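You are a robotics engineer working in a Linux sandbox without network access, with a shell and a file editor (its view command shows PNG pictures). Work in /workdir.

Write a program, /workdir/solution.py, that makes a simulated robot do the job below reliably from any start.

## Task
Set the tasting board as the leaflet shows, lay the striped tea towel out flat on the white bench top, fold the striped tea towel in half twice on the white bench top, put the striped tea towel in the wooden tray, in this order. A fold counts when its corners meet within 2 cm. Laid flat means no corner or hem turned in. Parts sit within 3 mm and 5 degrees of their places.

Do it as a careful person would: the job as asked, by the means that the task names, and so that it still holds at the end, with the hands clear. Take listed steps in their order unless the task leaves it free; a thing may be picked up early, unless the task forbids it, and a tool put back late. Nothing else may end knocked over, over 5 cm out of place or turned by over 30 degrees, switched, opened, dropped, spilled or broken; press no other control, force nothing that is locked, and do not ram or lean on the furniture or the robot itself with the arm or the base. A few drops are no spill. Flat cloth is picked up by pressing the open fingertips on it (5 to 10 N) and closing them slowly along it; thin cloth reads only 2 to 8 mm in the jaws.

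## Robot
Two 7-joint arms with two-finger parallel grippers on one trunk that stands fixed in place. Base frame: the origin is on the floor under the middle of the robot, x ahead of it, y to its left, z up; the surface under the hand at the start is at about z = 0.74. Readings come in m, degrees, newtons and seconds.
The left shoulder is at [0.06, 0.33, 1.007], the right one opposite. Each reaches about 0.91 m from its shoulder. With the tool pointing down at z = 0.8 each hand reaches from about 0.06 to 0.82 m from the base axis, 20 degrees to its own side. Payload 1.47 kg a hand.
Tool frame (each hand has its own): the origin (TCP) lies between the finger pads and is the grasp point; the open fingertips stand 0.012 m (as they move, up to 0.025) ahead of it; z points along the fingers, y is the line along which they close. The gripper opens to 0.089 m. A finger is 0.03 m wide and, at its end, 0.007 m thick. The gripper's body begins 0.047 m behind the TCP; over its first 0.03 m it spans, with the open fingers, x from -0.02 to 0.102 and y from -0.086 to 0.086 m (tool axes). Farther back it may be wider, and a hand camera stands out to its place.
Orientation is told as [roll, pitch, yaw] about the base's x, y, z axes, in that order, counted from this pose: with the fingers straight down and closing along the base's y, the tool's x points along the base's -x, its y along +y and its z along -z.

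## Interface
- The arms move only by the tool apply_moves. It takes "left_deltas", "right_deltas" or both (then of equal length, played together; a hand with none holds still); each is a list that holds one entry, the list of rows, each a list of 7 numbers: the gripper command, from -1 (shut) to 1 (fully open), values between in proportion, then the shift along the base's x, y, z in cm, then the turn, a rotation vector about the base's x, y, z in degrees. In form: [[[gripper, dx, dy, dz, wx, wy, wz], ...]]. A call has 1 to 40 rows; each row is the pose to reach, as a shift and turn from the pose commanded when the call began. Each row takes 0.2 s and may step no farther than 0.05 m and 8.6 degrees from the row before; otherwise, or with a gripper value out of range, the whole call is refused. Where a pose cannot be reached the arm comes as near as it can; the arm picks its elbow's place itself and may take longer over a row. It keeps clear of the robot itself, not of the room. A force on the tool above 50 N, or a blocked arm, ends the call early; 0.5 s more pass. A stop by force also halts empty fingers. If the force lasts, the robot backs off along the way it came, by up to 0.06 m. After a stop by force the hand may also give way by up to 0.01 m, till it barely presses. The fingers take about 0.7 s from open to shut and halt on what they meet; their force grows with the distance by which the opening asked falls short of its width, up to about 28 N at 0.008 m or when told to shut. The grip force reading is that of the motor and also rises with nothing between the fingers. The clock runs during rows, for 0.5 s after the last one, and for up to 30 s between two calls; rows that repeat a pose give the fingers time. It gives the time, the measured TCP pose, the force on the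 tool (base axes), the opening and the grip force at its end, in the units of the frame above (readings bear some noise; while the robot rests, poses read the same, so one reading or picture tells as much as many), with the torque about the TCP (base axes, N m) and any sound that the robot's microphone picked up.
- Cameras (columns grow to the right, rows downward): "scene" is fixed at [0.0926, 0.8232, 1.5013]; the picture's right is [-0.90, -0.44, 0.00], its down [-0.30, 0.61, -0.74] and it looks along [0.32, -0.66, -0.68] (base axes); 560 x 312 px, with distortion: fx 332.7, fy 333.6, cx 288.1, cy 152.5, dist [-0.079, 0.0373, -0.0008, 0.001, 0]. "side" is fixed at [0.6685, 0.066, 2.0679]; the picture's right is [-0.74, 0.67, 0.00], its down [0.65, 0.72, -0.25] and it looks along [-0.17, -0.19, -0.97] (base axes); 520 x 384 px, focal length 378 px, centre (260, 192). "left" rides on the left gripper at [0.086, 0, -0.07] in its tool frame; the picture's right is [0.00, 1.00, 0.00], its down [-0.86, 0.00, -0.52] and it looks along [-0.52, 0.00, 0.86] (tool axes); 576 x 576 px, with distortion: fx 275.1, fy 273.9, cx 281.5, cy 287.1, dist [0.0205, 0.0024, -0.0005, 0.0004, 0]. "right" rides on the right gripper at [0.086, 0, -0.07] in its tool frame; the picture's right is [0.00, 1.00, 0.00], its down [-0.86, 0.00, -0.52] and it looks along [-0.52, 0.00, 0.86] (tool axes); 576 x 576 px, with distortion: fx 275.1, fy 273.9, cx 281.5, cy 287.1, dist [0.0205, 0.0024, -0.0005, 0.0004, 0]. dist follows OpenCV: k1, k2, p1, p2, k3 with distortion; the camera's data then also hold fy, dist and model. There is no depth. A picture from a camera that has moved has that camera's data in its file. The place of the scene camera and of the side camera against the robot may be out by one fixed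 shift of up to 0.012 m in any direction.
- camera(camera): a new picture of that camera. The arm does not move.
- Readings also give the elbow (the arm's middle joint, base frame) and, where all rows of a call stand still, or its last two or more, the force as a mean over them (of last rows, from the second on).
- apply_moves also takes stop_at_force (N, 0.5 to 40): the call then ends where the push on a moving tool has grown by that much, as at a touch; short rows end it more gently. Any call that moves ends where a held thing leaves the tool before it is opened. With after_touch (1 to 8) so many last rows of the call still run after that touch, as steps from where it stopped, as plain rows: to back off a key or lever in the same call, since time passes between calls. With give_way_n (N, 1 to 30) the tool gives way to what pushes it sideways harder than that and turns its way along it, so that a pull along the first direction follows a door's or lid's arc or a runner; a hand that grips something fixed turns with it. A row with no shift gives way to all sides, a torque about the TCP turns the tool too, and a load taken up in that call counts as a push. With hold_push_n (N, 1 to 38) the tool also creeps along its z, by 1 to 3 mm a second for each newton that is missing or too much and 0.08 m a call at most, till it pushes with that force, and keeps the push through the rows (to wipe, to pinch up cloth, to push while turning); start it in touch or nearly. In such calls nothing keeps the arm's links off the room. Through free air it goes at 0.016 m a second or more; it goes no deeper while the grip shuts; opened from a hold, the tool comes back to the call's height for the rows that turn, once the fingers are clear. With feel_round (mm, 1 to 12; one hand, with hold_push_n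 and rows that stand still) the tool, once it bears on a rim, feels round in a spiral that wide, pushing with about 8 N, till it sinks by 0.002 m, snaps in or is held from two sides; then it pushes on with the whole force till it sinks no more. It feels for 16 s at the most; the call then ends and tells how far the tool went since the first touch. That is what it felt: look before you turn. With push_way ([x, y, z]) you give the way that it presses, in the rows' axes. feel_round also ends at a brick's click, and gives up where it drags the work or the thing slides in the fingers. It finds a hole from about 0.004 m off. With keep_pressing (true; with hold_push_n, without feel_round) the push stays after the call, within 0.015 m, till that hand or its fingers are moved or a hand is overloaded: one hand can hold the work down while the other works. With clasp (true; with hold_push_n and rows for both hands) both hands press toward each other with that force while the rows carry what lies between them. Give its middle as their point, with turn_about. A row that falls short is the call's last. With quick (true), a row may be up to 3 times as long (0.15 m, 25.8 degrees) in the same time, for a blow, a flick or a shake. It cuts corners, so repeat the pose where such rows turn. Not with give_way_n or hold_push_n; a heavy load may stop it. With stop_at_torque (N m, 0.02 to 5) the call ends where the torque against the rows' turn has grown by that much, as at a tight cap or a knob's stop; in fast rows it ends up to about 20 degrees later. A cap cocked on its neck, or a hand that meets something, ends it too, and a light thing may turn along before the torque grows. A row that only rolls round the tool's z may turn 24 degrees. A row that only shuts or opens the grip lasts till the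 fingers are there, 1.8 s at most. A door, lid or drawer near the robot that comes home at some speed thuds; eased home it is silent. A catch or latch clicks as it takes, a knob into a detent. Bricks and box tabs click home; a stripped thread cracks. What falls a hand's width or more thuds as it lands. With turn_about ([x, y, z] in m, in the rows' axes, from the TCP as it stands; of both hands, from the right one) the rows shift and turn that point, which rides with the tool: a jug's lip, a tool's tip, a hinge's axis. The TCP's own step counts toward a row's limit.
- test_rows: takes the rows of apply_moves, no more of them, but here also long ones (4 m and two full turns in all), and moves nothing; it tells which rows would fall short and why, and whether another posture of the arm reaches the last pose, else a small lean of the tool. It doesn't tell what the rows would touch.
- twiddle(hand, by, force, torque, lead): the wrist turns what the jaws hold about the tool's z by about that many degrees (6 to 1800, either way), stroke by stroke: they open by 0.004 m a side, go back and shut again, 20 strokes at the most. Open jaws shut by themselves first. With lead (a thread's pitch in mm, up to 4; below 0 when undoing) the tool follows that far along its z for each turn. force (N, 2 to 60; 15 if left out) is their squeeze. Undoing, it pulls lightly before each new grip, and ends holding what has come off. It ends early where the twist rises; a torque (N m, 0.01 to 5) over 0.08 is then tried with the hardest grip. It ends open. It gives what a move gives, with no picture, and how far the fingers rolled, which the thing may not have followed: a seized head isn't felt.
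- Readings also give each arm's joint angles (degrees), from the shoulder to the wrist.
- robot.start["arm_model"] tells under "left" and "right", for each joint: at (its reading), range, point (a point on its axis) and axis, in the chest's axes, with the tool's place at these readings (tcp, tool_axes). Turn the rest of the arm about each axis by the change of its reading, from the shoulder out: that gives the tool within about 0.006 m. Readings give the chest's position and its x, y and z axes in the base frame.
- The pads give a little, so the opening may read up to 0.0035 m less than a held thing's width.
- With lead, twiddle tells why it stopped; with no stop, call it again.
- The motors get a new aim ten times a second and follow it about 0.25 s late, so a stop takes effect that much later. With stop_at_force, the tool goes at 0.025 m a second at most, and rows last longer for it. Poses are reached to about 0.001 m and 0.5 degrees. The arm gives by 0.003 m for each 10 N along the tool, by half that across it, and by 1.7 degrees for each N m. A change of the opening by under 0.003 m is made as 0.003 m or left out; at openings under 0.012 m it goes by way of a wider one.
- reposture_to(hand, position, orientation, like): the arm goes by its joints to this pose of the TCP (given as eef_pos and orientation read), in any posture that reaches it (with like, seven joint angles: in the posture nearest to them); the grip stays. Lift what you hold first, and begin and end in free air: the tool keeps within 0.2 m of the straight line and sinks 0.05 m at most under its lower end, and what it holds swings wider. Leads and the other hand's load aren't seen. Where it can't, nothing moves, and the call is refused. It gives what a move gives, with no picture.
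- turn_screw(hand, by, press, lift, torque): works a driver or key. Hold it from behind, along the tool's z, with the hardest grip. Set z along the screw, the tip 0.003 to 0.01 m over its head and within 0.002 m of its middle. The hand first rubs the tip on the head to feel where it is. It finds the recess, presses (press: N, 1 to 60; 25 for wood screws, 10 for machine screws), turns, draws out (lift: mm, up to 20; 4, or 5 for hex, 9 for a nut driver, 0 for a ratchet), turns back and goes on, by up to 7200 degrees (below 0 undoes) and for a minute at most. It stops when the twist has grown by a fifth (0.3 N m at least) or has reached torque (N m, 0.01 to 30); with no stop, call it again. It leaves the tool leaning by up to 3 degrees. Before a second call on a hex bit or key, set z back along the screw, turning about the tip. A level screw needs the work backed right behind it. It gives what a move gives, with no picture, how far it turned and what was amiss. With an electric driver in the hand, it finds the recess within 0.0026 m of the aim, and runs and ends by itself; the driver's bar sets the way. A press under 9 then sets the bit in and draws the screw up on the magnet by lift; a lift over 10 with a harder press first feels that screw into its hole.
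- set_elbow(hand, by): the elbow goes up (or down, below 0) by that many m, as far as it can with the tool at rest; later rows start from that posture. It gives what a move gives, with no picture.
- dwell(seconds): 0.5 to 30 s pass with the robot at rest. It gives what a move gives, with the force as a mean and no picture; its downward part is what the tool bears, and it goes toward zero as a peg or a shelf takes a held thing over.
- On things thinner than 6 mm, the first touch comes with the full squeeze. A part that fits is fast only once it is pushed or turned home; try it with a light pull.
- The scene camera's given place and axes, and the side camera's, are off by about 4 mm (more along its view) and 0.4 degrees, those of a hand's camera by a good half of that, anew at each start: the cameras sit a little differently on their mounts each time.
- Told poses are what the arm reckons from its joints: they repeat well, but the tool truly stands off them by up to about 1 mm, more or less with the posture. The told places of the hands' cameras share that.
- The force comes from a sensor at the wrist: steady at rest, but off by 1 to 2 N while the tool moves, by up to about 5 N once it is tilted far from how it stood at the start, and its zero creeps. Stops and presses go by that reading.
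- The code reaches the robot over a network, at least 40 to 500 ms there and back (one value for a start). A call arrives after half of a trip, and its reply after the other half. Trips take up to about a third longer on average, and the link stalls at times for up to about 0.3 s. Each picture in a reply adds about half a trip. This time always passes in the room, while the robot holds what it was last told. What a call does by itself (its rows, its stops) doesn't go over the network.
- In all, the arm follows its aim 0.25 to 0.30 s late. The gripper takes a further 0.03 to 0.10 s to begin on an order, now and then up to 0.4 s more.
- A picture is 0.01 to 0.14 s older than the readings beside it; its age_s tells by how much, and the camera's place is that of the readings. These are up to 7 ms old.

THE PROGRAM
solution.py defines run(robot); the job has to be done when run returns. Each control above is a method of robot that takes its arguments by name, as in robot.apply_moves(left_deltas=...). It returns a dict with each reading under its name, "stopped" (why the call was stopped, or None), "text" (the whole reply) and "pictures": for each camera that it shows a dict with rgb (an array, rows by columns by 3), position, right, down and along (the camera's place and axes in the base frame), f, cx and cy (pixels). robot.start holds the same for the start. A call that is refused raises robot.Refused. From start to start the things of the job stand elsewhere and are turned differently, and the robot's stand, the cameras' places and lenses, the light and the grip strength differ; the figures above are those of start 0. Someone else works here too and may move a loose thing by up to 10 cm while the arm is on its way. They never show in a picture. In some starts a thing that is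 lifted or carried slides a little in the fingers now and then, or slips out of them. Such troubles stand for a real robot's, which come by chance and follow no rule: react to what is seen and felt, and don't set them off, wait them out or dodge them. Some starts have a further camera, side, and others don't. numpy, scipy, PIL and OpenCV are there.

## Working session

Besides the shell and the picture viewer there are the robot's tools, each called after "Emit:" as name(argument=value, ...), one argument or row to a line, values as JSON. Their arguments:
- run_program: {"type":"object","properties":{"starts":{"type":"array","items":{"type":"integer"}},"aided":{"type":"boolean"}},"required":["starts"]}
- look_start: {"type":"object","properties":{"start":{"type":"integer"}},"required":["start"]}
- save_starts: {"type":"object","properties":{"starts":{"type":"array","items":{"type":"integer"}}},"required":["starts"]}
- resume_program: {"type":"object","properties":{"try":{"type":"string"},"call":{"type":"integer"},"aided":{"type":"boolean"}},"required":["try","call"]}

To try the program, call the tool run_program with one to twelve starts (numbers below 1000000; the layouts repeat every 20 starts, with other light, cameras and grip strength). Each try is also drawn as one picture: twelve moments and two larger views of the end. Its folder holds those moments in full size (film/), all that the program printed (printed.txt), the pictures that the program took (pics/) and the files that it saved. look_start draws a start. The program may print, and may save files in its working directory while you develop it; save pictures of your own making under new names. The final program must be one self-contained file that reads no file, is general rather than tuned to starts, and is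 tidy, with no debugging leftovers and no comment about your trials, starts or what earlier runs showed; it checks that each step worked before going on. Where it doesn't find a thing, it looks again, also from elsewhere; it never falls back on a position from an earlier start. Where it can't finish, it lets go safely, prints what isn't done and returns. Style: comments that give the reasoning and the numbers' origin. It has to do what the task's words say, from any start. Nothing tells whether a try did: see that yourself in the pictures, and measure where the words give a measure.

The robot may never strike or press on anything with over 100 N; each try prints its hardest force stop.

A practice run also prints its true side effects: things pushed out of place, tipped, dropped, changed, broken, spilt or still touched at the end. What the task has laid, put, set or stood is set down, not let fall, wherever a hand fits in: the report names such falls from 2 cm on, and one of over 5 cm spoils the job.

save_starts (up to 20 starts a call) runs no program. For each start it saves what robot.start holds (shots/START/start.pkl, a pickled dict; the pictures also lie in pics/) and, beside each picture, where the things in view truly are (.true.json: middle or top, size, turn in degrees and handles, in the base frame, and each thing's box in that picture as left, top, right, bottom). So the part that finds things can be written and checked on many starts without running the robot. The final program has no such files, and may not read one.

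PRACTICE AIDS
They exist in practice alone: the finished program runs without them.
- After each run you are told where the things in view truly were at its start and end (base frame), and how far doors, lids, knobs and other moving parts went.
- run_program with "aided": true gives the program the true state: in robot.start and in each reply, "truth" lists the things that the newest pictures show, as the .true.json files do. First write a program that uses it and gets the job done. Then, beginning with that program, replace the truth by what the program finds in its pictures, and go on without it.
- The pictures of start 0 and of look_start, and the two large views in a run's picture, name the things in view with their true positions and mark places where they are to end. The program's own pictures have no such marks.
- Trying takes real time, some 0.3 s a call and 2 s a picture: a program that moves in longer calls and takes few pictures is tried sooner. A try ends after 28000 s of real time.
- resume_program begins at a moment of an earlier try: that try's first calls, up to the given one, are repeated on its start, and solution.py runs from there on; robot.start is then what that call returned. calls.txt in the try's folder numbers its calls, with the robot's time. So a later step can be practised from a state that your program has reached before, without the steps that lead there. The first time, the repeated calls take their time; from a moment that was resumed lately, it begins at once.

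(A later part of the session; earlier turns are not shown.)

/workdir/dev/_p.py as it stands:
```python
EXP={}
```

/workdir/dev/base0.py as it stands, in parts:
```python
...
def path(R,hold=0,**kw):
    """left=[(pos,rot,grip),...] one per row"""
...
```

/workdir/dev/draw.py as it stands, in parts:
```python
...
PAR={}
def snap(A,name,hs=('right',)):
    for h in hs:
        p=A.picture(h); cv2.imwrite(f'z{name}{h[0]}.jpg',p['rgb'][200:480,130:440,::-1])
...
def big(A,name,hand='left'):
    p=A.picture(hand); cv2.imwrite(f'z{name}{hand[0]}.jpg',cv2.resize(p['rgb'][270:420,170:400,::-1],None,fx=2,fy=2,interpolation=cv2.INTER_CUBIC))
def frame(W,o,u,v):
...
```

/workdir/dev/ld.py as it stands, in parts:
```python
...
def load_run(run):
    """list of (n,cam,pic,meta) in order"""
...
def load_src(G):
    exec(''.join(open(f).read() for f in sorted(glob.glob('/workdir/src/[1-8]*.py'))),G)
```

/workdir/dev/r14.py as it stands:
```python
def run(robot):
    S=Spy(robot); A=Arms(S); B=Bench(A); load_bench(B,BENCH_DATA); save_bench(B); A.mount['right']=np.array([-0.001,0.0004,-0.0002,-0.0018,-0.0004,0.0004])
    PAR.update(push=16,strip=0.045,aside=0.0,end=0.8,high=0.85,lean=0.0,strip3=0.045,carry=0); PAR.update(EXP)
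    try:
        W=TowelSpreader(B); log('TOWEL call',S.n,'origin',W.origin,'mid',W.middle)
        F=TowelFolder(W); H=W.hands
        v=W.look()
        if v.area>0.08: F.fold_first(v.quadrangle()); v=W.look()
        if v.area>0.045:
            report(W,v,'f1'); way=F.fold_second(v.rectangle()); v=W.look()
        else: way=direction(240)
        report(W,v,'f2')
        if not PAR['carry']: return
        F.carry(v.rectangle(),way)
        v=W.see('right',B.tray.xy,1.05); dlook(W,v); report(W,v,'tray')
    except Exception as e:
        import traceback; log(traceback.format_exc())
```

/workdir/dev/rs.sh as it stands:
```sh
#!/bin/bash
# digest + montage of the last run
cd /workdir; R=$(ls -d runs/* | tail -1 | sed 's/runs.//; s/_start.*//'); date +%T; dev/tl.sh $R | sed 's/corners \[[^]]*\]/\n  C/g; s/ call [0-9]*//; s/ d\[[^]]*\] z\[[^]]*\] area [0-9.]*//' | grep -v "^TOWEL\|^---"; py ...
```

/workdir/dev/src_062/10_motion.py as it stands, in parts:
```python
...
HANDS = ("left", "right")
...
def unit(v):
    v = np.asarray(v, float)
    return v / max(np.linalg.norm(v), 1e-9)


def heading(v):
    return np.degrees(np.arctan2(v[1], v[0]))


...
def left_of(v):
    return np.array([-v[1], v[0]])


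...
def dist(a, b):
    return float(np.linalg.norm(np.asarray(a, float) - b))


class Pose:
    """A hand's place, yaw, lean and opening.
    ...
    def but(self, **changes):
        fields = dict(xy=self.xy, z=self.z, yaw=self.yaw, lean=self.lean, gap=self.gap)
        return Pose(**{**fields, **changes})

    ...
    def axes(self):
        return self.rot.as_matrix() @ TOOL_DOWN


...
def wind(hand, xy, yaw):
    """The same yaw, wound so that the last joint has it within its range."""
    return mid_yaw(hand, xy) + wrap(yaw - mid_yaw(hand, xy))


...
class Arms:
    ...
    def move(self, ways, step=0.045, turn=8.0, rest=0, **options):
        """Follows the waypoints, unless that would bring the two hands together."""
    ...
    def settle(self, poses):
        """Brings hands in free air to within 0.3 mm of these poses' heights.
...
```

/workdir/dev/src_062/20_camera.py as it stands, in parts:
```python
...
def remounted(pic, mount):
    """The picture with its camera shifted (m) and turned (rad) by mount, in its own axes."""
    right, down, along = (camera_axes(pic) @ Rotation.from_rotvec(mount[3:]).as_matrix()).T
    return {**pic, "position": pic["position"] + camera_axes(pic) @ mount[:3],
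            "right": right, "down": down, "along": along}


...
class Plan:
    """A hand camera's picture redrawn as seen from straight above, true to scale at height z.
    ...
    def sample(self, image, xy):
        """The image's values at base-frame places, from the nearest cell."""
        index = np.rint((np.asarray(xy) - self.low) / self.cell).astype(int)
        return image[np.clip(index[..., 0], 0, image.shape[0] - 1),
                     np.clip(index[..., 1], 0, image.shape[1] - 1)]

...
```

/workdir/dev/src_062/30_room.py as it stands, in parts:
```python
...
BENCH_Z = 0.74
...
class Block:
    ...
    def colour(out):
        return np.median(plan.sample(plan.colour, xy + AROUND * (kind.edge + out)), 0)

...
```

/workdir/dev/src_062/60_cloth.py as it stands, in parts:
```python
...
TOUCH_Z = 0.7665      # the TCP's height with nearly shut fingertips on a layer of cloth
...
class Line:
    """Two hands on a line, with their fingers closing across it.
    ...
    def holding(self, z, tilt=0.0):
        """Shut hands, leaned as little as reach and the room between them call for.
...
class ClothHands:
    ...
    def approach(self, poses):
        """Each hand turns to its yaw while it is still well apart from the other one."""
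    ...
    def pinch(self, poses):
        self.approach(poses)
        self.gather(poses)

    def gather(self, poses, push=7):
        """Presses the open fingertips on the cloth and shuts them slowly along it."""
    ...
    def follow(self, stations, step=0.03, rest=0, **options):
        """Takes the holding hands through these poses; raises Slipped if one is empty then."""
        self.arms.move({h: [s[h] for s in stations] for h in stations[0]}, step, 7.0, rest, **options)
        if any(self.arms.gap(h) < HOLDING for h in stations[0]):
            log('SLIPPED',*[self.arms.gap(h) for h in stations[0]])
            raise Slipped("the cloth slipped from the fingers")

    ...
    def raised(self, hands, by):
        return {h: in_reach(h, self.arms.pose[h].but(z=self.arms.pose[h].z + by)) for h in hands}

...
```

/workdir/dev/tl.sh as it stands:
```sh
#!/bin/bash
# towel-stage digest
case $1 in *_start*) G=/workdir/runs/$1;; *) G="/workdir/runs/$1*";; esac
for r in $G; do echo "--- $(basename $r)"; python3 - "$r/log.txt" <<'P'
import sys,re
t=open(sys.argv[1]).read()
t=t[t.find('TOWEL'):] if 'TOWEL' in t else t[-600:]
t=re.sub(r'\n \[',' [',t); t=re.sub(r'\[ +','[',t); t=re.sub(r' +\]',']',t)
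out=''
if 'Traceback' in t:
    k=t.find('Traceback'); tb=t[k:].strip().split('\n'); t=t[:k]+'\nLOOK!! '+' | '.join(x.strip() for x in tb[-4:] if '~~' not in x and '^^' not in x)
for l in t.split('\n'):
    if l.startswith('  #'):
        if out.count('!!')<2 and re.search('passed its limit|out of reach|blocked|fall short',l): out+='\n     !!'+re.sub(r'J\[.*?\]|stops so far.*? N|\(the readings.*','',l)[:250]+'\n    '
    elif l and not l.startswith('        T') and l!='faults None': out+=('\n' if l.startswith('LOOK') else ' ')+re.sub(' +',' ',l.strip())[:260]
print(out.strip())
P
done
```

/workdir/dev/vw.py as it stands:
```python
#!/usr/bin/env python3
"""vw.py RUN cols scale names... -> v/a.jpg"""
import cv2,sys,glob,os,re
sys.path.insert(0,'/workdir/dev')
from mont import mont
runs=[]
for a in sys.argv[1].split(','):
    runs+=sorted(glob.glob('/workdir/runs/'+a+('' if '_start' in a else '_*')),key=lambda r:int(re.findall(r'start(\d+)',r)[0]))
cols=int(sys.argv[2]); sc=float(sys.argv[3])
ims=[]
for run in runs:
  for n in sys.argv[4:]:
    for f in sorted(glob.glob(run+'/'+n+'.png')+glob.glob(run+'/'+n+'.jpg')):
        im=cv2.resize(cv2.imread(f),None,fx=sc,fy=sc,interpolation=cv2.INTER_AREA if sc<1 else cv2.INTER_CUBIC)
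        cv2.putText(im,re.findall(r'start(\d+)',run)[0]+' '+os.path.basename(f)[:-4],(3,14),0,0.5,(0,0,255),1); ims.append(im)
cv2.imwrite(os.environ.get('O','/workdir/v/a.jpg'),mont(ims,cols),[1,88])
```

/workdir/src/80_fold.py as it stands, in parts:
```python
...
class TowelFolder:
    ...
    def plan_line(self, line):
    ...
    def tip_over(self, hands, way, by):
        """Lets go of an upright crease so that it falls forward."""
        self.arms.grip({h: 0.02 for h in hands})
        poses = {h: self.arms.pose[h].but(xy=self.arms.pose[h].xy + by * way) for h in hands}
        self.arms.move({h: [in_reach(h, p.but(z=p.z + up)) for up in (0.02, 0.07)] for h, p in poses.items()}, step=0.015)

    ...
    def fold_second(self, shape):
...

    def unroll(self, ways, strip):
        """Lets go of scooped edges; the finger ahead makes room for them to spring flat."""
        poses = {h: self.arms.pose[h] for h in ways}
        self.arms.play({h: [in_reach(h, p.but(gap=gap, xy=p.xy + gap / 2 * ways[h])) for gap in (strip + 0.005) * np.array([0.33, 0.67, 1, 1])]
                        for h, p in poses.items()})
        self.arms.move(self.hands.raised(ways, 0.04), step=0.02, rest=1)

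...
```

View /workdir/v/a.jpg

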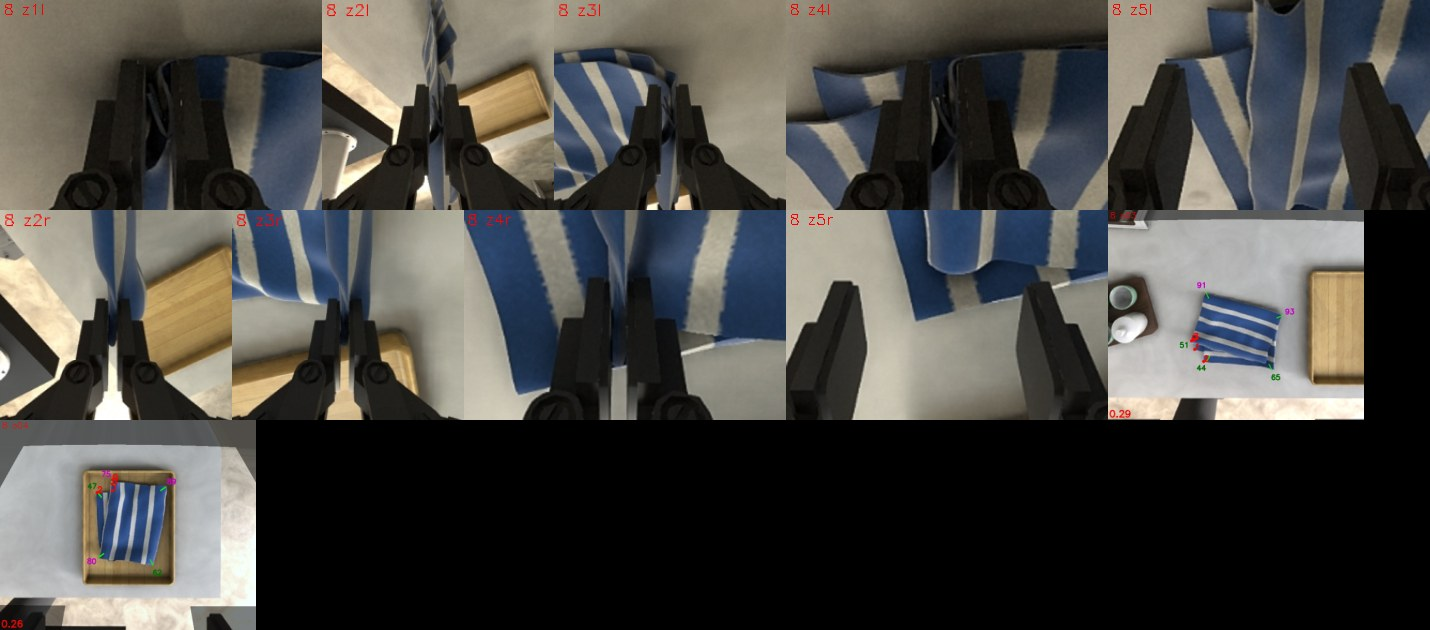

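```bash
cd /workdir; sed -n '/def fold_second/,/def carry/p' dev/src_049/80_fold.py; for r in 040 042 044 046 047 048 050 051 052 053 054 055; do d=$(ls -d runs/${r}_* | head -1); echo "== $d $(ls -d runs/${r}_* | wc -l)"; dev/tl.sh $(basename $d) | grep -v "^TOWEL\|^---" | sed 's/corners \[[^]]*\]//g; s/ d\[[^]]*\] z\[[^]]*\] area [0-9.]*//; s/ call [0-9]*//' | sed -n 2,4p | cut -c1-330; done
```

```text
    def fold_second(self, shape):
        out = shape.axes[0] * np.sign(shape.axes[0, 0])
        line = Line(shape.xy, heading(out), shape.size[0] + 0.01, {"left": 180.0, "right": 0.0})
        poses = self.plan_line(line)
        poses["left"] = self.bare_lower_hem(shape.xy + shape.size[0] / 2 * out, out, poses["left"])
        poses["right"] = poses["right"].but(xy=shape.xy - (shape.size[0] / 2 + HALF_FINGER - 0.013) * out)
        self.arms.move({"left": poses["left"]}, step=0.006)
        self.hands.approach({"right": poses["right"]})
        self.hands.gather(poses); big(self.arms,'c')
        line = Line.through(poses, line.flips)
        self.hands.follow([line.holding(0.82), line.holding(0.92)], step=0.02, rest=1); dhang(self); snap(self.arms,'d',('left',))
        way = direction(-30.0)
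        self.lay_folded(line.but(heading=60.0), self.spreader.origin + (0.27, 0.14), way,
                        ((0.26, 0.155, 10), (0.145, 0.105, 10), (0.05, 0.03, 0), (0.025, 0.006, 0), (0.0, 0.006, 0)))
        return way

    def carry(self, shape, way):
== runs/040_start8 1
LOOK!! poses=F.plan_line(line,gap); poses={h:p.but(z=p.z+fingertip(gap)-0.025-0.007) for h,p in poses.items()} | File "solution.py", line 1610, in plan_line | raise Failed("the towel's middle is out of reach") | <run_path>.Failed: the towel's middle is out of
== runs/042_start8 1
== runs/044_start8 1
     !!  #31 541.5s/1306 apply  l n10 [0.5775, -0.0619, 0.8085] [-20.1, 0.2, -90.1] F[-0.7, 0.4, -1.1] g0.0023/5.7  r n10 [0.5914, -0.2735, 0.7942] [24.3, 0.0, 90.1] F[0.0, 0.0, -0.1] g0.0029/2.5  left hand out of reach, approached as far as the arm can: ro
     lay 30 0.01  (-9,34,11) (19,15,-4) (54,-23,-3) (-66,-27,-3) open
     !!  #33 544.8s/1316 apply  l n8 [0.5782, -0.0618, 0.8093] [-20.0, 0.1, -90.1] F[-0.6, 0.3, -1.1] g0.0197/0.0  r n8 [0.5965, -0.2719, 0.7976] [24.3, 0.0, 90.1] F[0.2, -0.2, 0.1] g0.02/0.0  left hand out of reach, approached as far as the arm can: row 1 
== runs/046_start8 1
LOOK h 0.0032 2.3 open 0.5 top 0.756 d[287 295 9 5 293 289] z[6 10 5 3] open 0.5 top 0.756 d[288 295 8 5 293 290] z[6 10 5 3] settle 2 0.2 [-0.14 -0.04] aim 2.6
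LOOK h 0.0024 2.5 open 0.5 top 0.756 d[288 295 8 5 293 290] z[6 10 5 3] open 0.5 top 0.756 d[288 295 8 5 293 290] z[6 10 6 3] settle 2 0 [0.36 0.02] aim 2.4
LOOK h 0.0017 2 open 0.5 top 0.757 d[285 293 8 5 291 287] z[5 10 5 3] open 0.5 top 0.755 d[286 293 7 4 292 287] z[7 10 5 2] settle 2 0.7 [0.36 0.02] aim 2.3
== runs/047_start8 1
LOOK up (-60,-49,5) (7,-2,46) (-20,-2,44) (-52,-52,1) all 92 0.0017 0.0035
LOOK shallow hang (25,-29,1) (25,-1,40) (4,5,36) (42,-36,1) all 65 0.0017 0.0035
LOOK brushed (-100,-34,2) (2,-9,1) (-31,4,7) (-100,-39,1) all 106 0.0017 0.0035
== runs/048_start8 1
LOOK up (-31,-17,22) (19,-14,17) (3,-14,12) (-5,-13,11) all 50 0.0029 0.0035
LOOK shallow hang (-30,-10,15) (27,-10,10) (8,-7,5) (1,-6,5) all 57 0.0029 0.0035
LOOK brushed (-70,-4,11) (-51,-5,1) (-61,-8,1) (-67,-5,4) all 21 0.0029 0.0035
== runs/050_start8 1
== runs/051_start8 1
LOOK try 0.03 0.0035 8 before (1,17,5) (2,23,10)
     !!  #6 512.4s/17 apply  l n9 [0.6731, -0.1197, 0.8812] [10.5, -1.2, -119.6] F[-0.9, 0.7, -1.2] g0.038/0.0  left hand out of reach, approached as far as the arm can: row 2 (row 2: the arm is stretched; short by 0.004 m and 1.0 degrees) 
    
== runs/052_start8 1
LOOK try 0.03 0.0035 8 before (1,17,3) (1,21,7) down 0.1 5.85 0.099 scooped 0.0084 shut (23,17,6) (19,19,10) up (10,21,4) (21,20,47) 0.0081 open (5,19,4) (-1,20,10) off (5,19,4) (1,19,10)
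LOOK try 0.024 0.0035 12 before (5,17,4) (1,17,10) down 0.1 10.79 0.211 scooped 0.0029 shut (23,17,7) (22,18,8) up (21,18,41) (20,20,42) 0.0029 open (3,23,8) (-8,20,1) off (3,23,8) (-8,20,1)
LOOK try 0.036 0.0035 8 before (1,17,1) (12,20,8) down -0.5 6.28 0.155 scooped 0.0081 shut (30,16,1) (28,20,11) up (31,17,40) (32,21,46) 0.0035 open (4,21,1) (13,27,7) off (4,21,1) (13,27,7)
== runs/053_start8 1
LOOK before (0,-6,5) (-1,0,10) (-295,1,7) (-295,-4,3) down -0.2 9.81 0.203 0.3 11.03 0.288
     !!  #7 517.8s/40 apply {'hold_push_n': 12} l n11 [0.4221, -0.0128, 0.7669] [8.6, -0.1, -119.8] F[-7.6, 4.7, 12.4] g0.022/3.2  r n11 [0.3435, -0.1472, 0.7671] [-7.7, 0.0, 60.4] F[-6.9, 1.1, 11.1] g0.0223/2.0  right hand out of reach, approached as far a
     scooped 0.022 0.0223
== runs/054_start8 1
LOOK before (0,-6,5) (-1,0,10) (-295,1,7) (-295,-4,3) down -0.1 9.86 0.244 -0.2 11.19 0.33 scooped 0.02 0.02
LOOK shut (0,-6,5) (-1,0,10) (-285,-2,9) (-284,-6,5)
LOOK top (-2,-5,5) (-7,4,10) (-157,-1,102) (-263,-89,3) 0.0029 0.0023
== runs/055_start8 1
LOOK before (0,-6,5) (-1,0,10) (-295,1,7) (-295,-4,3) down -0.1 9.86 0.244 -0.2 11.19 0.33 stop 0.02 0.02
     !!  #8 520.2s/35 apply {'hold_push_n': 12} l n9 [0.427, -0.0152, 0.7665] [16.1, 0.0, -120.1] F[-6.7, 4.3, 10.5] g0.0096/1.7  r n9 [0.3433, -0.1487, 0.7667] [-13.5, 0.1, 78.5] F[-7.5, -1.1, 12.2] g0.0087/2.2  right hand out of reach, approached as far a
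     scooped 0.0096 0.0087
```

```bash
cd /workdir && cp -r src dev/src_063 && python3 - <<'E'
import re
p='src/80_fold.py'; s=open(p).read()
a=s.index('    def fold_second'); b=s.index('    def unroll')
s=s[:a]+'''    def fold_second(self, shape):
        out = shape.axes[0] * np.sign(shape.axes[0, 1])
        way, half = -left_of(out), shape.size[0] / 2
        spine = shape.xy - half * out
        rel=frame(self,shape.xy+half*out,way,out); rel('before')
        yaw = wind("right", shape.xy, heading(out) + 180.0)
        poses = [Pose(spine + along * out, TOUCH_Z + 0.002, yaw, gap=PAR['gap']) for along in PAR['zip']]
        self.hands.approach({"right": poses[0]})
        for k, (pose, following) in enumerate(zip(poses, poses[1:] + poses[-1:])):
            self.hands.gather({"right": pose}, PAR['push2']); rel('zip'); big(self.arms,f'1{k}','right')
            self.arms.move({"right": [p.but(z=p.z + up) for p, up in ((pose.but(gap=0.0), 0.004), (pose, 0.004), (pose, 0.012))]}, step=0.004)
            self.arms.move({"right": following.but(z=following.z + 0.008)}, step=0.02, rest=1)
        rel('zipped'); big(self.arms,'2','right')
        ends = spine + PAR['ends'][0] * out, spine + (2 * half - PAR['ends'][1]) * out
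        line = Line(np.mean(ends, 0), heading(out), dist(*ends), {"left": 180.0, "right": 0.0})
        self.hands.pinch(self.plan_line(line)); rel('shut'); big(self.arms,'3'); big(self.arms,'3','right')
        self.hands.follow([line.holding(0.82), line.holding(0.935)], step=0.025, rest=1); rel('top')
        end = line.middle + 0.05 * way
        stations = [line.but(middle=end - back * way).holding(TOUCH_Z + up)
                    for back, up in ((0.2, 0.15), (0.145, 0.11), (0.048, 0.035), (0.013, 0.008), (0.0, 0.008))]
        self.hands.follow(stations[:1], step=0.025)
        self.arms.settle(stations[0]); rel('hanging')
        self.hands.follow(stations[1:], step=0.017, rest=1); rel('end')
        self.tip_over(HANDS, way, 0.025); rel('off')
        return way

'''+s[b:]
open(p,'w').write(s)
p='dev/r14.py'; s=open(p).read()
s=re.sub(r"PAR.update\(push=16.*?PAR.update\(EXP\)","PAR.update(push=16,push2=7,gap=0.052,zip=(0.0,0.035,0.07,0.105,0.14),ends=(0.012,0.019),strip3=0.045,carry=0); PAR.update(EXP)",s)
open(p,'w').write(s)
E
./mk.sh dev/draw.py dev/_bench.py dev/_p.py dev/r14.py
```

```text
(no output)
```

Emit:
resume_program(
  try="032_start8",
  call=175,
  aided=true,
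)

```text
start 8: the program ran to its end; ended at 612 s after 60 calls; force stops 0; side effects: none; picture: runs/064_start8/film.png
truly, at the start (base frame, m): tasting board middle [0.524, 0.118, 0.749], turned 106.0 degrees; brewing cup middle [0.497, 0.322, 0.768], turned -82.0 degrees; china lid middle [0.433, 0.419, 0.754], turned 178.0 degrees; tasting bowl middle [0.361, 0.05, 0.759], turned -70.0 degrees; tasting bowl middle [0.383, 0.283, 0.759], turned 55.0 degrees; tasting bowl middle [0.608, 0.324, 0.759], turned -44.0 degrees; striped tea towel middle [0.513, -0.127, 0.759], its own corners [[0.415, -0.148, 0.741], [0.499, -0.173, 0.741], [0.575, -0.02, 0.742], [0.468, -0.05, 0.741]], 21% lying open; white bench top top [0.646, -0.11, 0.74], turned -90.0 degrees; towel tray top [0.486, -0.47, 0.745], turned -90.0 degrees; leaflet middle [0.84, 0.258, 0.873], turned -93.0 degrees
truly, at the end (base frame, m): tasting board middle [0.523, 0.118, 0.749], turned 106.0 degrees; brewing cup middle [0.499, 0.073, 0.779], turned -79.0 degrees; china lid middle [0.499, 0.073, 0.814], turned -180.0 degrees; tasting bowl middle [0.546, 0.162, 0.771], turned -46.0 degrees; tasting bowl middle [0.567, 0.093, 0.771], turned -178.0 degrees; tasting bowl middle [0.479, 0.142, 0.771], turned 45.0 degrees; striped tea towel middle [0.533, -0.196, 0.746], its own corners [[0.522, -0.069, 0.746], [0.52, -0.097, 0.741], [0.51, -0.093, 0.741], [0.518, -0.074, 0.741]], 27% lying open; white bench top top [0.646, -0.11, 0.74], turned -90.0 degrees; towel tray top [0.486, -0.47, 0.745], turned -90.0 degrees
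```

```bash
cd /workdir && dev/rs.sh 5 0.6 'z1?r' 'z2r' 'z3l' 'z3r' 'o0[3-6]'
```

```text
17:43:35
LOOK 1 open 1.0 top 0.747 pinched 0.0029 0.0029 
  C (-97,81,11) (123,-60,-3) (116,-76,-4) (-144,56,-4) 
  C (-128,76,2) (128,-72,4) (127,-76,-1) (-128,73,-3)
LOOK 2 open 0.51 top 0.754 RES f1 pairs 6 7 all 297 fit [196. 292.] box [201. 296.] 
  C (-128,76,2) (128,-72,4) (127,-76,-1) (-128,73,-3)
LOOK before (-150,0,8) (145,0,10) (146,-5,5) (-149,-2,3) pinched 0.0032
LOOK zip (-149,-12,9) (145,-9,9) (146,-12,5) (-149,-14,3) pinched 0.0043
LOOK zip (-145,-28,10) (142,-25,9) (142,-28,5) (-145,-30,3) pinched 0.0087
LOOK zip (-138,-30,10) (132,-37,8) (132,-40,4) (-138,-32,2) pinched 0.0041
LOOK zip (-112,-17,10) (111,-45,8) (112,-43,4) (-112,-19,2) pinched 0.0041
LOOK zip (-87,-5,10) (82,-21,17) (87,-20,6) (-86,-8,1)
LOOK zipped (-95,-6,11) (99,-27,8) (99,-27,5) (-94,-8,2) pinched 0.0148 0.0061
LOOK shut (-77,-6,7) (92,-27,8) (92,-27,4) (-76,-9,3)
LOOK top (-21,-7,81) (24,-30,80) (12,-29,73) (5,-10,77)
LOOK hanging (-177,-9,71) (-128,-29,67) (-142,-28,60) (-150,-9,65)
LOOK end (-37,-4,5) (-24,-30,1) (-34,-31,1) (-37,-11,1)
LOOK off (-36,-4,6) (-24,-30,1) (-34,-31,1) (-37,-11,1)
LOOK 3 open 0.27 top 0.79 RES f2 pairs 8 11 all 29 fit [140. 206.] box [143. 215.] 
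  C (4,14,4) (2,-14,-1) (-8,-10,-1) (0,9,-1)
```

View /workdir/v/a.jpg

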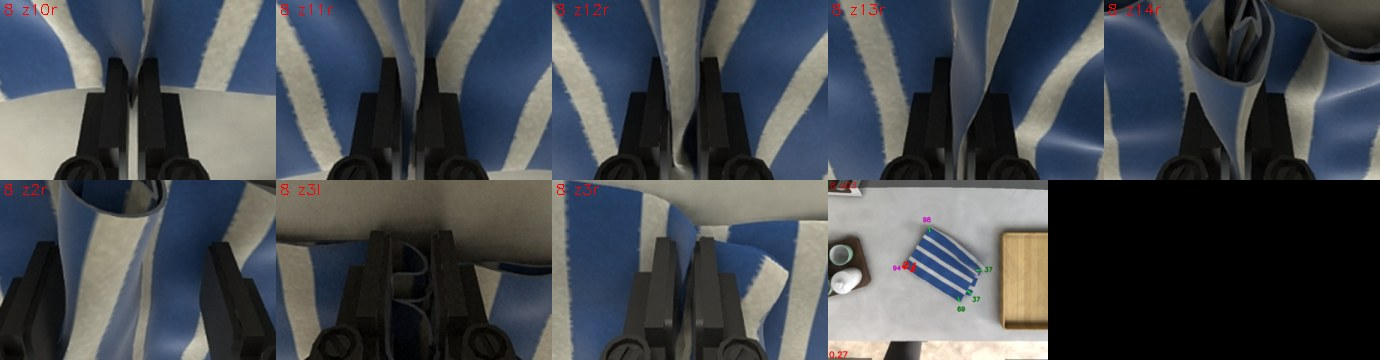

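```bash
cd /workdir && cp -r src dev/src_064 && python3 - <<'E'
import re
p='src/80_fold.py'; s=open(p).read()
a=s.index('        yaw = wind("right", shape.xy, heading(out) + 180.0)'); b=s.index('        self.hands.follow([line.holding(0.82), line.holding(0.935)]')
s=s[:a]+'''        ends = spine + PAR['ends'][0] * out, spine + (2 * half - PAR['ends'][1]) * out
        line = Line(np.mean(ends, 0), heading(out), dist(*ends), {"left": 180.0, "right": 0.0})
        poses = self.plan_line(line)
        poses = {h: p.but(gap=g, z=p.z + 0.002) for (h, p), g in zip(poses.items(), PAR['gaps'])}
        self.hands.approach(poses)
        self.arms.move({"left": poses["left"].but(z=poses["left"].z + 0.03)})
        self.hands.gather({"right": poses["right"]}, PAR['push2']); rel('spine'); big(self.arms,'1'); big(self.arms,'1','right')
        self.hands.follow([self.hands.raised(["right"], PAR['raise'])], step=0.012, rest=1); rel('raised'); big(self.arms,'2')
        self.arms.move({"left": poses["left"].but(z=poses["left"].z + 0.008)}, step=0.012, rest=1)
        self.hands.gather({"left": poses["left"]}, PAR['push2']); rel('shut'); big(self.arms,'3'); big(self.arms,'3','right')
'''+s[b:]
s=s.replace("rel('top')\n        end = line","rel('top'); snap(self.arms,'4',HANDS)\n        end = line")
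open(p,'w').write(s)
p='dev/r14.py'; s=open(p).read()
s=re.sub(r"PAR.update\(push=16.*?PAR.update\(EXP\)","PAR.update(push=16,push2=7,gaps=(0.052,0.056),ends=(0.019,0.024),strip3=0.045,carry=0); PAR['raise']=0.025; PAR.update(EXP)",s)
open(p,'w').write(s)
E
./mk.sh dev/draw.py dev/_bench.py dev/_p.py dev/r14.py
```

```text
(no output)
```

Emit:
resume_program(
  try="032_start8",
  call=175,
  aided=true,
)

```text
start 8: the program ran to its end; ended at 565 s after 45 calls; force stops 0; side effects: none; picture: runs/065_start8/film.png
truly, at the start (base frame, m): tasting board middle [0.524, 0.118, 0.749], turned 106.0 degrees; brewing cup middle [0.497, 0.322, 0.768], turned -82.0 degrees; china lid middle [0.433, 0.419, 0.754], turned 178.0 degrees; tasting bowl middle [0.361, 0.05, 0.759], turned -70.0 degrees; tasting bowl middle [0.383, 0.283, 0.759], turned 55.0 degrees; tasting bowl middle [0.608, 0.324, 0.759], turned -44.0 degrees; striped tea towel middle [0.513, -0.127, 0.759], its own corners [[0.415, -0.148, 0.741], [0.499, -0.173, 0.741], [0.575, -0.02, 0.742], [0.468, -0.05, 0.741]], 21% lying open; white bench top top [0.646, -0.11, 0.74], turned -90.0 degrees; towel tray top [0.486, -0.47, 0.745], turned -90.0 degrees; leaflet middle [0.84, 0.258, 0.873], turned -93.0 degrees
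truly, at the end (base frame, m): tasting board middle [0.523, 0.118, 0.749], turned 106.0 degrees; brewing cup middle [0.499, 0.073, 0.779], turned -79.0 degrees; china lid middle [0.499, 0.073, 0.814], turned -180.0 degrees; tasting bowl middle [0.546, 0.162, 0.771], turned -46.0 degrees; tasting bowl middle [0.567, 0.093, 0.771], turned -178.0 degrees; tasting bowl middle [0.479, 0.142, 0.771], turned 45.0 degrees; striped tea towel middle [0.478, -0.181, 0.754], its own corners [[0.478, -0.05, 0.748], [0.49, -0.102, 0.741], [0.485, -0.131, 0.746], [0.44, -0.134, 0.742]], 27% lying open; white bench top top [0.646, -0.11, 0.74], turned -90.0 degrees; towel tray top [0.486, -0.47, 0.745], turned -90.0 degrees
```

```bash
cd /workdir && dev/rs.sh 4 0.7 'z[1234]l' 'z[134]r' 'o0[3-6]'
```

```text
17:51:10
LOOK 1 open 1.0 top 0.747 pinched 0.0029 0.0029 
  C (-112,94,3) (129,-65,0) (118,-89,-2) (-133,61,-2) 
  C (-127,76,2) (128,-73,4) (126,-77,-1) (-128,74,-4)
LOOK 2 open 0.51 top 0.754 RES f1 pairs 7 7 all 296 fit [196. 291.] box [201. 295.] 
  C (-126,76,2) (128,-73,4) (126,-77,-1) (-128,74,-4)
LOOK before (-149,0,8) (145,0,10) (146,-4,5) (-150,-3,2) pinched 0.0043
LOOK spine (-150,-11,8) (145,-8,10) (146,-12,5) (-149,-14,2)
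LOOK raised (-149,-10,8) (144,-13,10) (144,-17,5) (-148,-13,2) pinched 0.0116
LOOK shut (-128,0,8) (123,-6,9) (129,-10,4) (-129,-3,3)
LOOK top (-39,-11,36) (7,-11,47) (42,-70,1) (-21,-66,1)
LOOK hanging (-182,-6,23) (-138,-15,33) (-60,-75,1) (-94,-84,1)
LOOK end (-86,-11,6) (-45,-44,2) (-37,-76,6) (-75,-101,3)
LOOK off (-84,-9,8) (-48,-48,1) (-37,-76,6) (-75,-101,2)
LOOK 3 open 0.27 top 0.789 RES f2 pairs 92 30 all 92 fit [148. 199.] box [160. 212.] 
  C (5,54,4) (17,2,-3) (12,-27,2) (-33,-30,-2)
```

View /workdir/v/a.jpg

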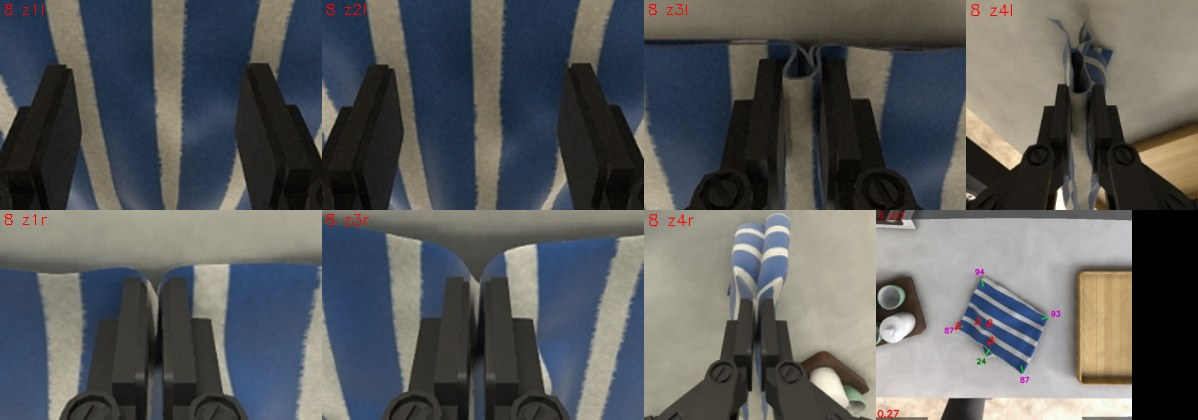

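```bash
cd /workdir && grep "#" runs/065_start8/log.txt | grep -v camera | sed -n 18,32p | cut -c1-300; grep "#" runs/064_start8/log.txt | grep -v camera | tail -14 | head -7 | cut -c1-300
```

```text
  #20 515.0s/101 apply  l n16 [0.5741, -0.0535, 0.9001] [-0.1, 0.1, -120.4] F[-0.9, 0.2, -1.2] g0.0516/0.1 J[34, 37, 3, 75, -2, 67, 97] 
  #21 517.5s/102 apply  l n8 [0.5435, -0.105, 0.78] [-0.2, 0.1, -120.4] F[-1.0, 0.3, -1.0] g0.0516/0.0 J[39, 47, 3, 78, -3, 54, 103] r n8 [0.4643, -0.2383, 0.7806] [0.3, -0.1, 59.5] F[-0.5, -0.1, 0.1] g0.0557/0.0 J[10, 9, 2, 140, 0, 29, 133] 
  #22 518.6s/103 apply  l n1 [0.5434, -0.1047, 0.7978] [-0.2, 0.1, -120.4] F[-1.0, 0.4, -1.4] g0.0516/0.1 J[39, 46, 3, 77, -3, 56, 103] 
  #23 523.7s/116 apply {'hold_push_n': 7} r n12 [0.4666, -0.2373, 0.7668] [0.3, -0.3, 59.6] F[-0.5, -0.2, 8.1] g0.0043/21.1 J[10, 12, 2, 140, 0, 27, 133] 
  #26 526.7s/130 apply  r n5 [0.4644, -0.2377, 0.7882] [0.5, -0.1, 59.6] F[-0.5, 0.0, -0.3] g0.0043/20.9 J[10, 8, 2, 140, 0, 31, 132] 
  #28 529.0s/146 apply  l n4 [0.5439, -0.1053, 0.7762] [-0.1, 0.1, -120.4] F[-0.9, 0.4, -0.8] g0.0516/0.2 J[39, 48, 3, 78, -3, 54, 103] 
  #29 533.4s/173 apply {'hold_push_n': 7} l n12 [0.5451, -0.1067, 0.7674] [0.5, -0.2, -120.4] F[-2.2, 1.1, 7.1] g0.0116/20.6 J[39, 49, 3, 78, -3, 52, 103] 
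  #32 537.3s/194 apply  l n9 [0.5417, -0.1043, 0.9288] [-0.5, 0.3, -120.5] F[-1.0, 0.5, -1.1] g0.0116/20.8 J[39, 39, 3, 68, -2, 73, 102] r n9 [0.4635, -0.2383, 0.9316] [0.2, 0.3, 59.5] F[-0.2, -0.1, -0.4] g0.0043/21.3 J[10, -8, 2, 131, 0, 56, 133] 
  #35 540.9s/217 apply  l n8 [0.4144, -0.0288, 0.9167] [-0.1, -0.1, -120.4] F[-0.9, 0.5, -1.5] g0.0116/20.3 J[40, 9, 4, 114, 0, 56, 105] r n8 [0.3344, -0.1626, 0.9128] [0.2, 0.3, 59.6] F[-0.2, -0.4, -0.1] g0.0043/20.7 J[18, -25, 12, 150, 6, 55, 146] 
  #36 542.4s/225 apply  l n3 [0.4146, -0.0287, 0.9164] [-0.1, -0.1, -120.3] F[-0.96, 0.55, -1.15] g0.0116/21.0 J[40, 9, 4, 114, 0, 56, 105] r n3 [0.3349, -0.1627, 0.913] [0.2, 0.3, 59.5] F[-0.2, -0.35, -0.05] g0.0043/21.0 J[18, -25, 12, 150, 6, 55, 146] 
  #37 543.9s/231 apply  l n3 [0.4146, -0.0287, 0.9164] [-0.1, -0.1, -120.3] F[-0.95, 0.56, -1.09] g0.0116/20.4 J[40, 9, 4, 113, 0, 56, 105] r n3 [0.3346, -0.1626, 0.9163] [0.2, 0.3, 59.5] F[-0.59, -0.17, -0.24] g0.0043/21.0 J[18, -26, 12, 150, 6, 56, 146] 
  #38 548.2s/255 apply  l n17 [0.5875, -0.1295, 0.7748] [2.2, -0.4, -120.5] F[-0.9, 0.5, -0.9] g0.0116/21.1 J[39, 58, 2, 60, -2, 59, 101] r n17 [0.5076, -0.2636, 0.7756] [-0.1, 0.0, 59.6] F[-1.0, 0.9, 3.6] g0.0049/20.9 J[5, 16, 2, 132, -1, 31, 130] 
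  #39 549.7s/261 apply  l n2 [0.5871, -0.1296, 0.7748] [2.1, -0.4, -120.5] F[-0.96, 0.55, -0.97] g0.0197/0.0 J[39, 58, 2, 60, -2, 59, 101] r n2 [0.5066, -0.2637, 0.7747] [-0.1, 0.0, 59.6] F[-0.11, 0.03, 0.63] g0.0197/0.1 J[5, 16, 2, 132, -1, 31, 130] 
  #40 552.0s/267 apply  l n7 [0.6089, -0.1423, 0.8451] [9.7, -1.9, -120.6] F[-0.9, 0.6, -0.8] g0.0197/0.1 J[39, 51, 2, 62, -2, 55, 101] r n7 [0.5287, -0.2756, 0.8445] [-0.1, -0.1, 59.6] F[-0.2, -0.5, -0.4] g0.0197/0.1 J[4, 10, 2, 126, 0, 43, 127] 
  #41 553.3s/268 apply  l n2 [0.6088, -0.1429, 0.8699] [9.7, -1.9, -120.6] F[-1.0, 0.7, -1.0] g0.0197/0.0 J[39, 50, 2, 60, -2, 58, 101] r n2 [0.5284, -0.276, 0.8695] [-0.1, 0.0, 59.6] F[-0.3, -0.3, 0.0] g0.0197/0.0 J[4, 7, 2, 125, 0, 47, 127] 
  #44 563.1s/272 apply  r n24 [0.4347, -0.2938, 0.8999] [-0.1, 0.0, 60.2] F[-0.2, 0.1, -0.2] g0.0516/0.1 J[10, -12, -4, 142, -1, 50, 126] 
  #45 567.2s/276 apply  l n16 [0.576, -0.0475, 0.8996] [0.2, -0.1, -119.6] F[-1.3, 0.6, -1.1] g0.0496/0.1 J[33, 36, 4, 76, -2, 66, 97] 
  #46 569.7s/280 apply  l n8 [0.5459, -0.0992, 0.7787] [0.3, -0.1, -119.6] F[-1.0, 0.5, -0.9] g0.0496/0.1 J[38, 47, 3, 79, -3, 53, 103] r n8 [0.4643, -0.2417, 0.7779] [-0.1, 0.0, 60.3] F[-0.4, -0.2, 0.2] g0.0516/0.0 J[13, 10, 0, 140, 0, 29, 131] 
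  #47 579.2s/327 apply {'hold_push_n': 7} l n12 [0.5475, -0.101, 0.7673] [0.6, -0.5, -119.8] F[-2.0, 0.7, 7.1] g0.0148/21.1 J[38, 48, 3, 79, -3, 51, 103] r n12 [0.4668, -0.2425, 0.7693] [-0.1, -0.1, 60.2] F[0.0, -0.5, 6.7] g0.0061/8.5 J[13, 11, -1, 140, 0, 27, 131] 
  #50 583.1s/352 apply  l n9 [0.5443, -0.098, 0.9293] [-0.4, 0.3, -119.5] F[-1.8, -0.7, -1.1] g0.0145/20.9 J[39, 38, 3, 69, -2, 73, 103] r n9 [0.461, -0.2419, 0.9305] [-0.3, 0.4, 60.2] F[0.5, 1.1, -0.2] g0.0035/21.0 J[13, -8, 0, 132, 0, 56, 132] 
  #51 585.4s/362 apply  l n7 [0.4162, -0.0253, 0.9165] [0.1, -0.1, -120.0] F[-1.5, -0.2, -1.1] g0.0145/20.2 J[39, 9, 5, 114, 0, 56, 105] r n7 [0.3335, -0.1685, 0.9162] [0.0, 0.0, 60.2] F[0.1, 0.6, -0.4] g0.0035/20.9 J[20, -27, 9, 151, 5, 55, 146] 
  #52 586.9s/368 apply  l n3 [0.4164, -0.0254, 0.9165] [0.1, -0.1, -120.0] F[-1.38, -0.19, -1.11] g0.0145/20.4 J[39, 9, 5, 114, 0, 56, 105] r n3 [0.3338, -0.1684, 0.9164] [0.0, 0.0, 60.2] F[0.21, 0.48, -0.2] g0.0035/20.4 J[20, -27, 9, 151, 5, 55, 146] 
```

```bash
cd /workdir && ls runs/065_start8/pics | tr '\n' ' '; python3 - <<'E'
import cv2,glob,numpy as np
fs=sorted(glob.glob('runs/065_start8/pics/*left*.png')+glob.glob('runs/065_start8/pics/*left*.jpg'))
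fr=sorted(glob.glob('runs/065_start8/pics/*right*.png')+glob.glob('runs/065_start8/pics/*right*.jpg'))
print(fs,fr)
def crop(f):
    im=cv2.imread(f); im=np.clip(255*(im/255.)**0.6,0,255).astype(np.uint8)
    return cv2.resize(im[270:450,215:350],None,fx=3.4,fy=3.4,interpolation=cv2.INTER_CUBIC)
cv2.imwrite('v/a.jpg',np.hstack([crop(fs[-2]),crop(fs[-1]),crop(fr[-3])]))
E
```

```text
216_right.json 216_right.png 218_right.json 218_right.png 236_right.json 236_right.png 242_left.json 242_left.png 243_right.json 243_right.png 245_left.json 245_left.png 249_left.json 249_left.png 250_right.json 250_right.png 252_left.json 252_left.png 253_right.json 253_right.png 265_right.json 265_right.png ['runs/065_start8/pics/242_left.png', 'runs/065_start8/pics/245_left.png', 'runs/065_start8/pics/249_left.png', 'runs/065_start8/pics/252_left.png'] ['runs/065_start8/pics/216_right.png', 'runs/065_start8/pics/218_right.png', 'runs/065_start8/pics/236_right.png', 'runs/065_start8/pics/243_right.png', 'runs/065_start8/pics/250_right.png', 'runs/065_start8/pics/253_right.png', 'runs/065_start8/pics/265_right.png']
```

View /workdir/v/a.jpg

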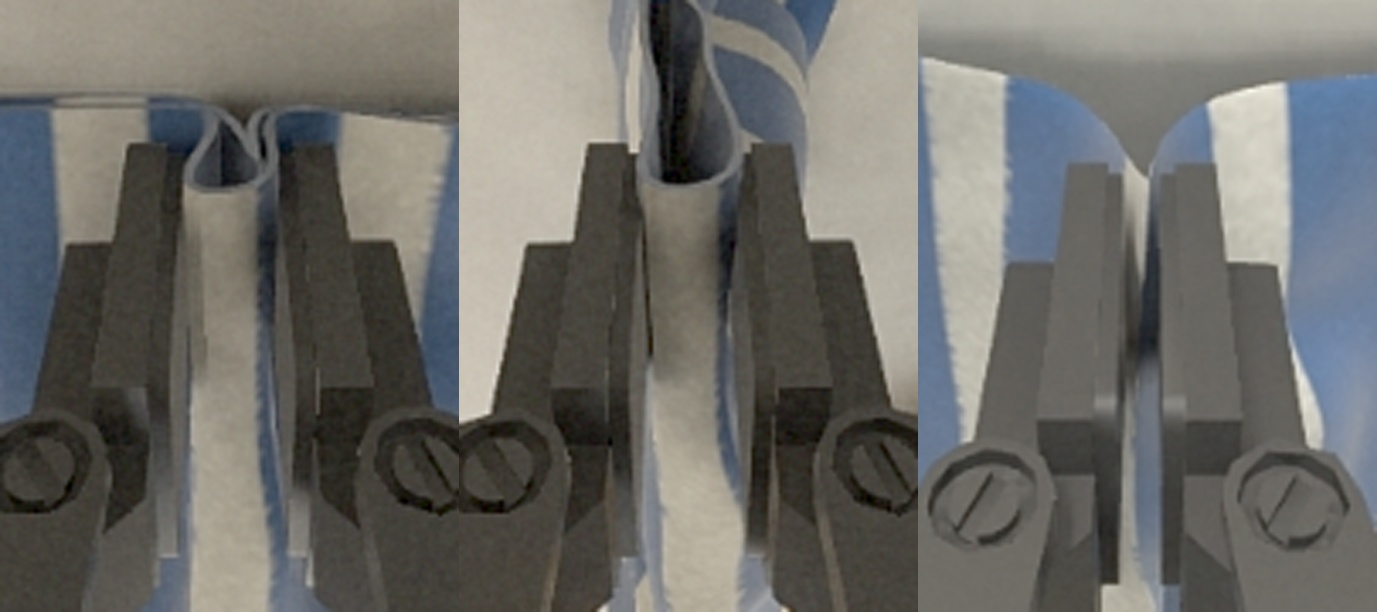

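```bash
cd /workdir && cat dev/ld.py | head -40; python3 - <<'E'
import sys; sys.path.insert(0,'dev')
from ld import *
G={'log':lambda *a:None}; load_src(G); globals().update({k:v for k,v in G.items() if k[0]!='_'})
R=load_run('runs/065_start8')
mount=np.array([-0.001,0.0004,-0.0002,-0.0018,-0.0004,0.0004])
for n,c,p,d in R[:2]:
    t=[x for x in d['truth'] if x['name']=='striped tea towel'][0]; C=np.array(t['own_corners'])
    p={**p, **{k: np.array(p[k], float) for k in ("position", "right", "down", "along")}}
    p={**remounted(p,mount),'gap':0.089}
    P=Plan(p,BENCH_Z+(0.002 if n<5 else 0.005),C[:,:2].mean(0),0.4)
    blue=(P.colour[...,2]/np.maximum(P.colour[...,0],0.01))
    for (a,b,c2,d2) in ((0,1,3,2),) if n<5 else ((0,1,None,None),):
        for f in (0.15,0.5,0.85):
            if c2 is not None: A=C[a,:2]*(1-f)+f*C[c2,:2]; B=C[b,:2]*(1-f)+f*C[d2,:2]
            else:
                u=-left_of(unit(C[b,:2]-C[a,:2])); A=C[a,:2]+f*0.19*u; B=C[b,:2]+f*0.19*u
            L=dist(A,B); s=np.arange(-0.01,L+0.01,0.0005); v=P.sample(blue,A+np.outer(s,unit(B-A)))>1.55
            e=s[1:][v[1:]!=v[:-1]]
            print(n,f,round(L*1e3),np.round(1e3*(e-L/2),1))
E
```

```text
import pickle,glob,json,cv2,numpy as np,os,re
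def load_run(run):
    """list of (n,cam,pic,meta) in order"""
    out=[]
    pk=sorted(glob.glob(run+'/c[0-9]*_*.pkl'),key=lambda f:int(re.findall(r'/c(\d+)_',f)[0]))
    pics=sorted([f for f in glob.glob(run+'/pics/*.png') if not os.path.basename(f).startswith('000_')],key=lambda f:int(os.path.basename(f).split('_')[0]))
    J=[(f,json.load(open(f[:-4]+'.json'))) for f in pics]; j=0
    for f in pk:
        d=pickle.load(open(f,'rb')); cam=f[:-4].split('_')[-1]; p=d['pic']
        while j<len(J) and not (J[j][0].endswith(cam+'.png') and np.allclose(J[j][1]['position'],p['position'],atol=2e-4)): j+=1
        if j==len(J): break
        p['gap']=d['r'].get(cam+'_finger_gap',0.089)
        for k in ('position','right','down','along'): p[k]=np.array(p[k],float)
        p['rgb']=cv2.imread(J[j][0])[...,::-1].copy(); j+=1
        out.append((int(re.findall(r'/c(\d+)_',f)[0]),cam,p,d))
    return out

def load_src(G):
    exec(''.join(open(f).read() for f in sorted(glob.glob('/workdir/src/[1-8]*.py'))),G)
2 0.15 292 [-143.4 -118.4 -104.4  -78.4  -64.9  -39.9  -25.9   -0.9   13.1   39.6
   52.6   78.6   91.6  118.1  131.1  147.1]
2 0.5 292 [-143.1 -118.1 -104.1  -78.6  -64.6  -39.6  -26.6   -2.1   11.9   37.9
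   51.9   77.4   90.4  116.4  129.4  145.4]
2 0.85 293 [-144.8 -120.3 -105.3  -81.3  -67.3  -41.8  -27.8   -2.8   11.2   37.7
   50.7   76.7   90.7  117.2  130.2  146.2]
18 0.15 294 [-142.2 -119.2 -104.2  -79.7  -65.7  -40.2  -25.2   -0.7   12.8   39.8
   52.3   78.8   91.8  118.3  131.3  148.8]
18 0.5 294 [-141.7 -117.2 -102.2  -76.7  -64.2  -38.7  -24.7    0.8   14.3   39.8
   53.3   78.8   91.3  116.8  130.8  148.3]
18 0.85 294 [-140.7 -116.7 -102.7  -77.2  -63.2  -37.7  -25.2    0.3   14.3   39.8
   53.8   78.3   90.8  117.8  130.3  146.8]
```

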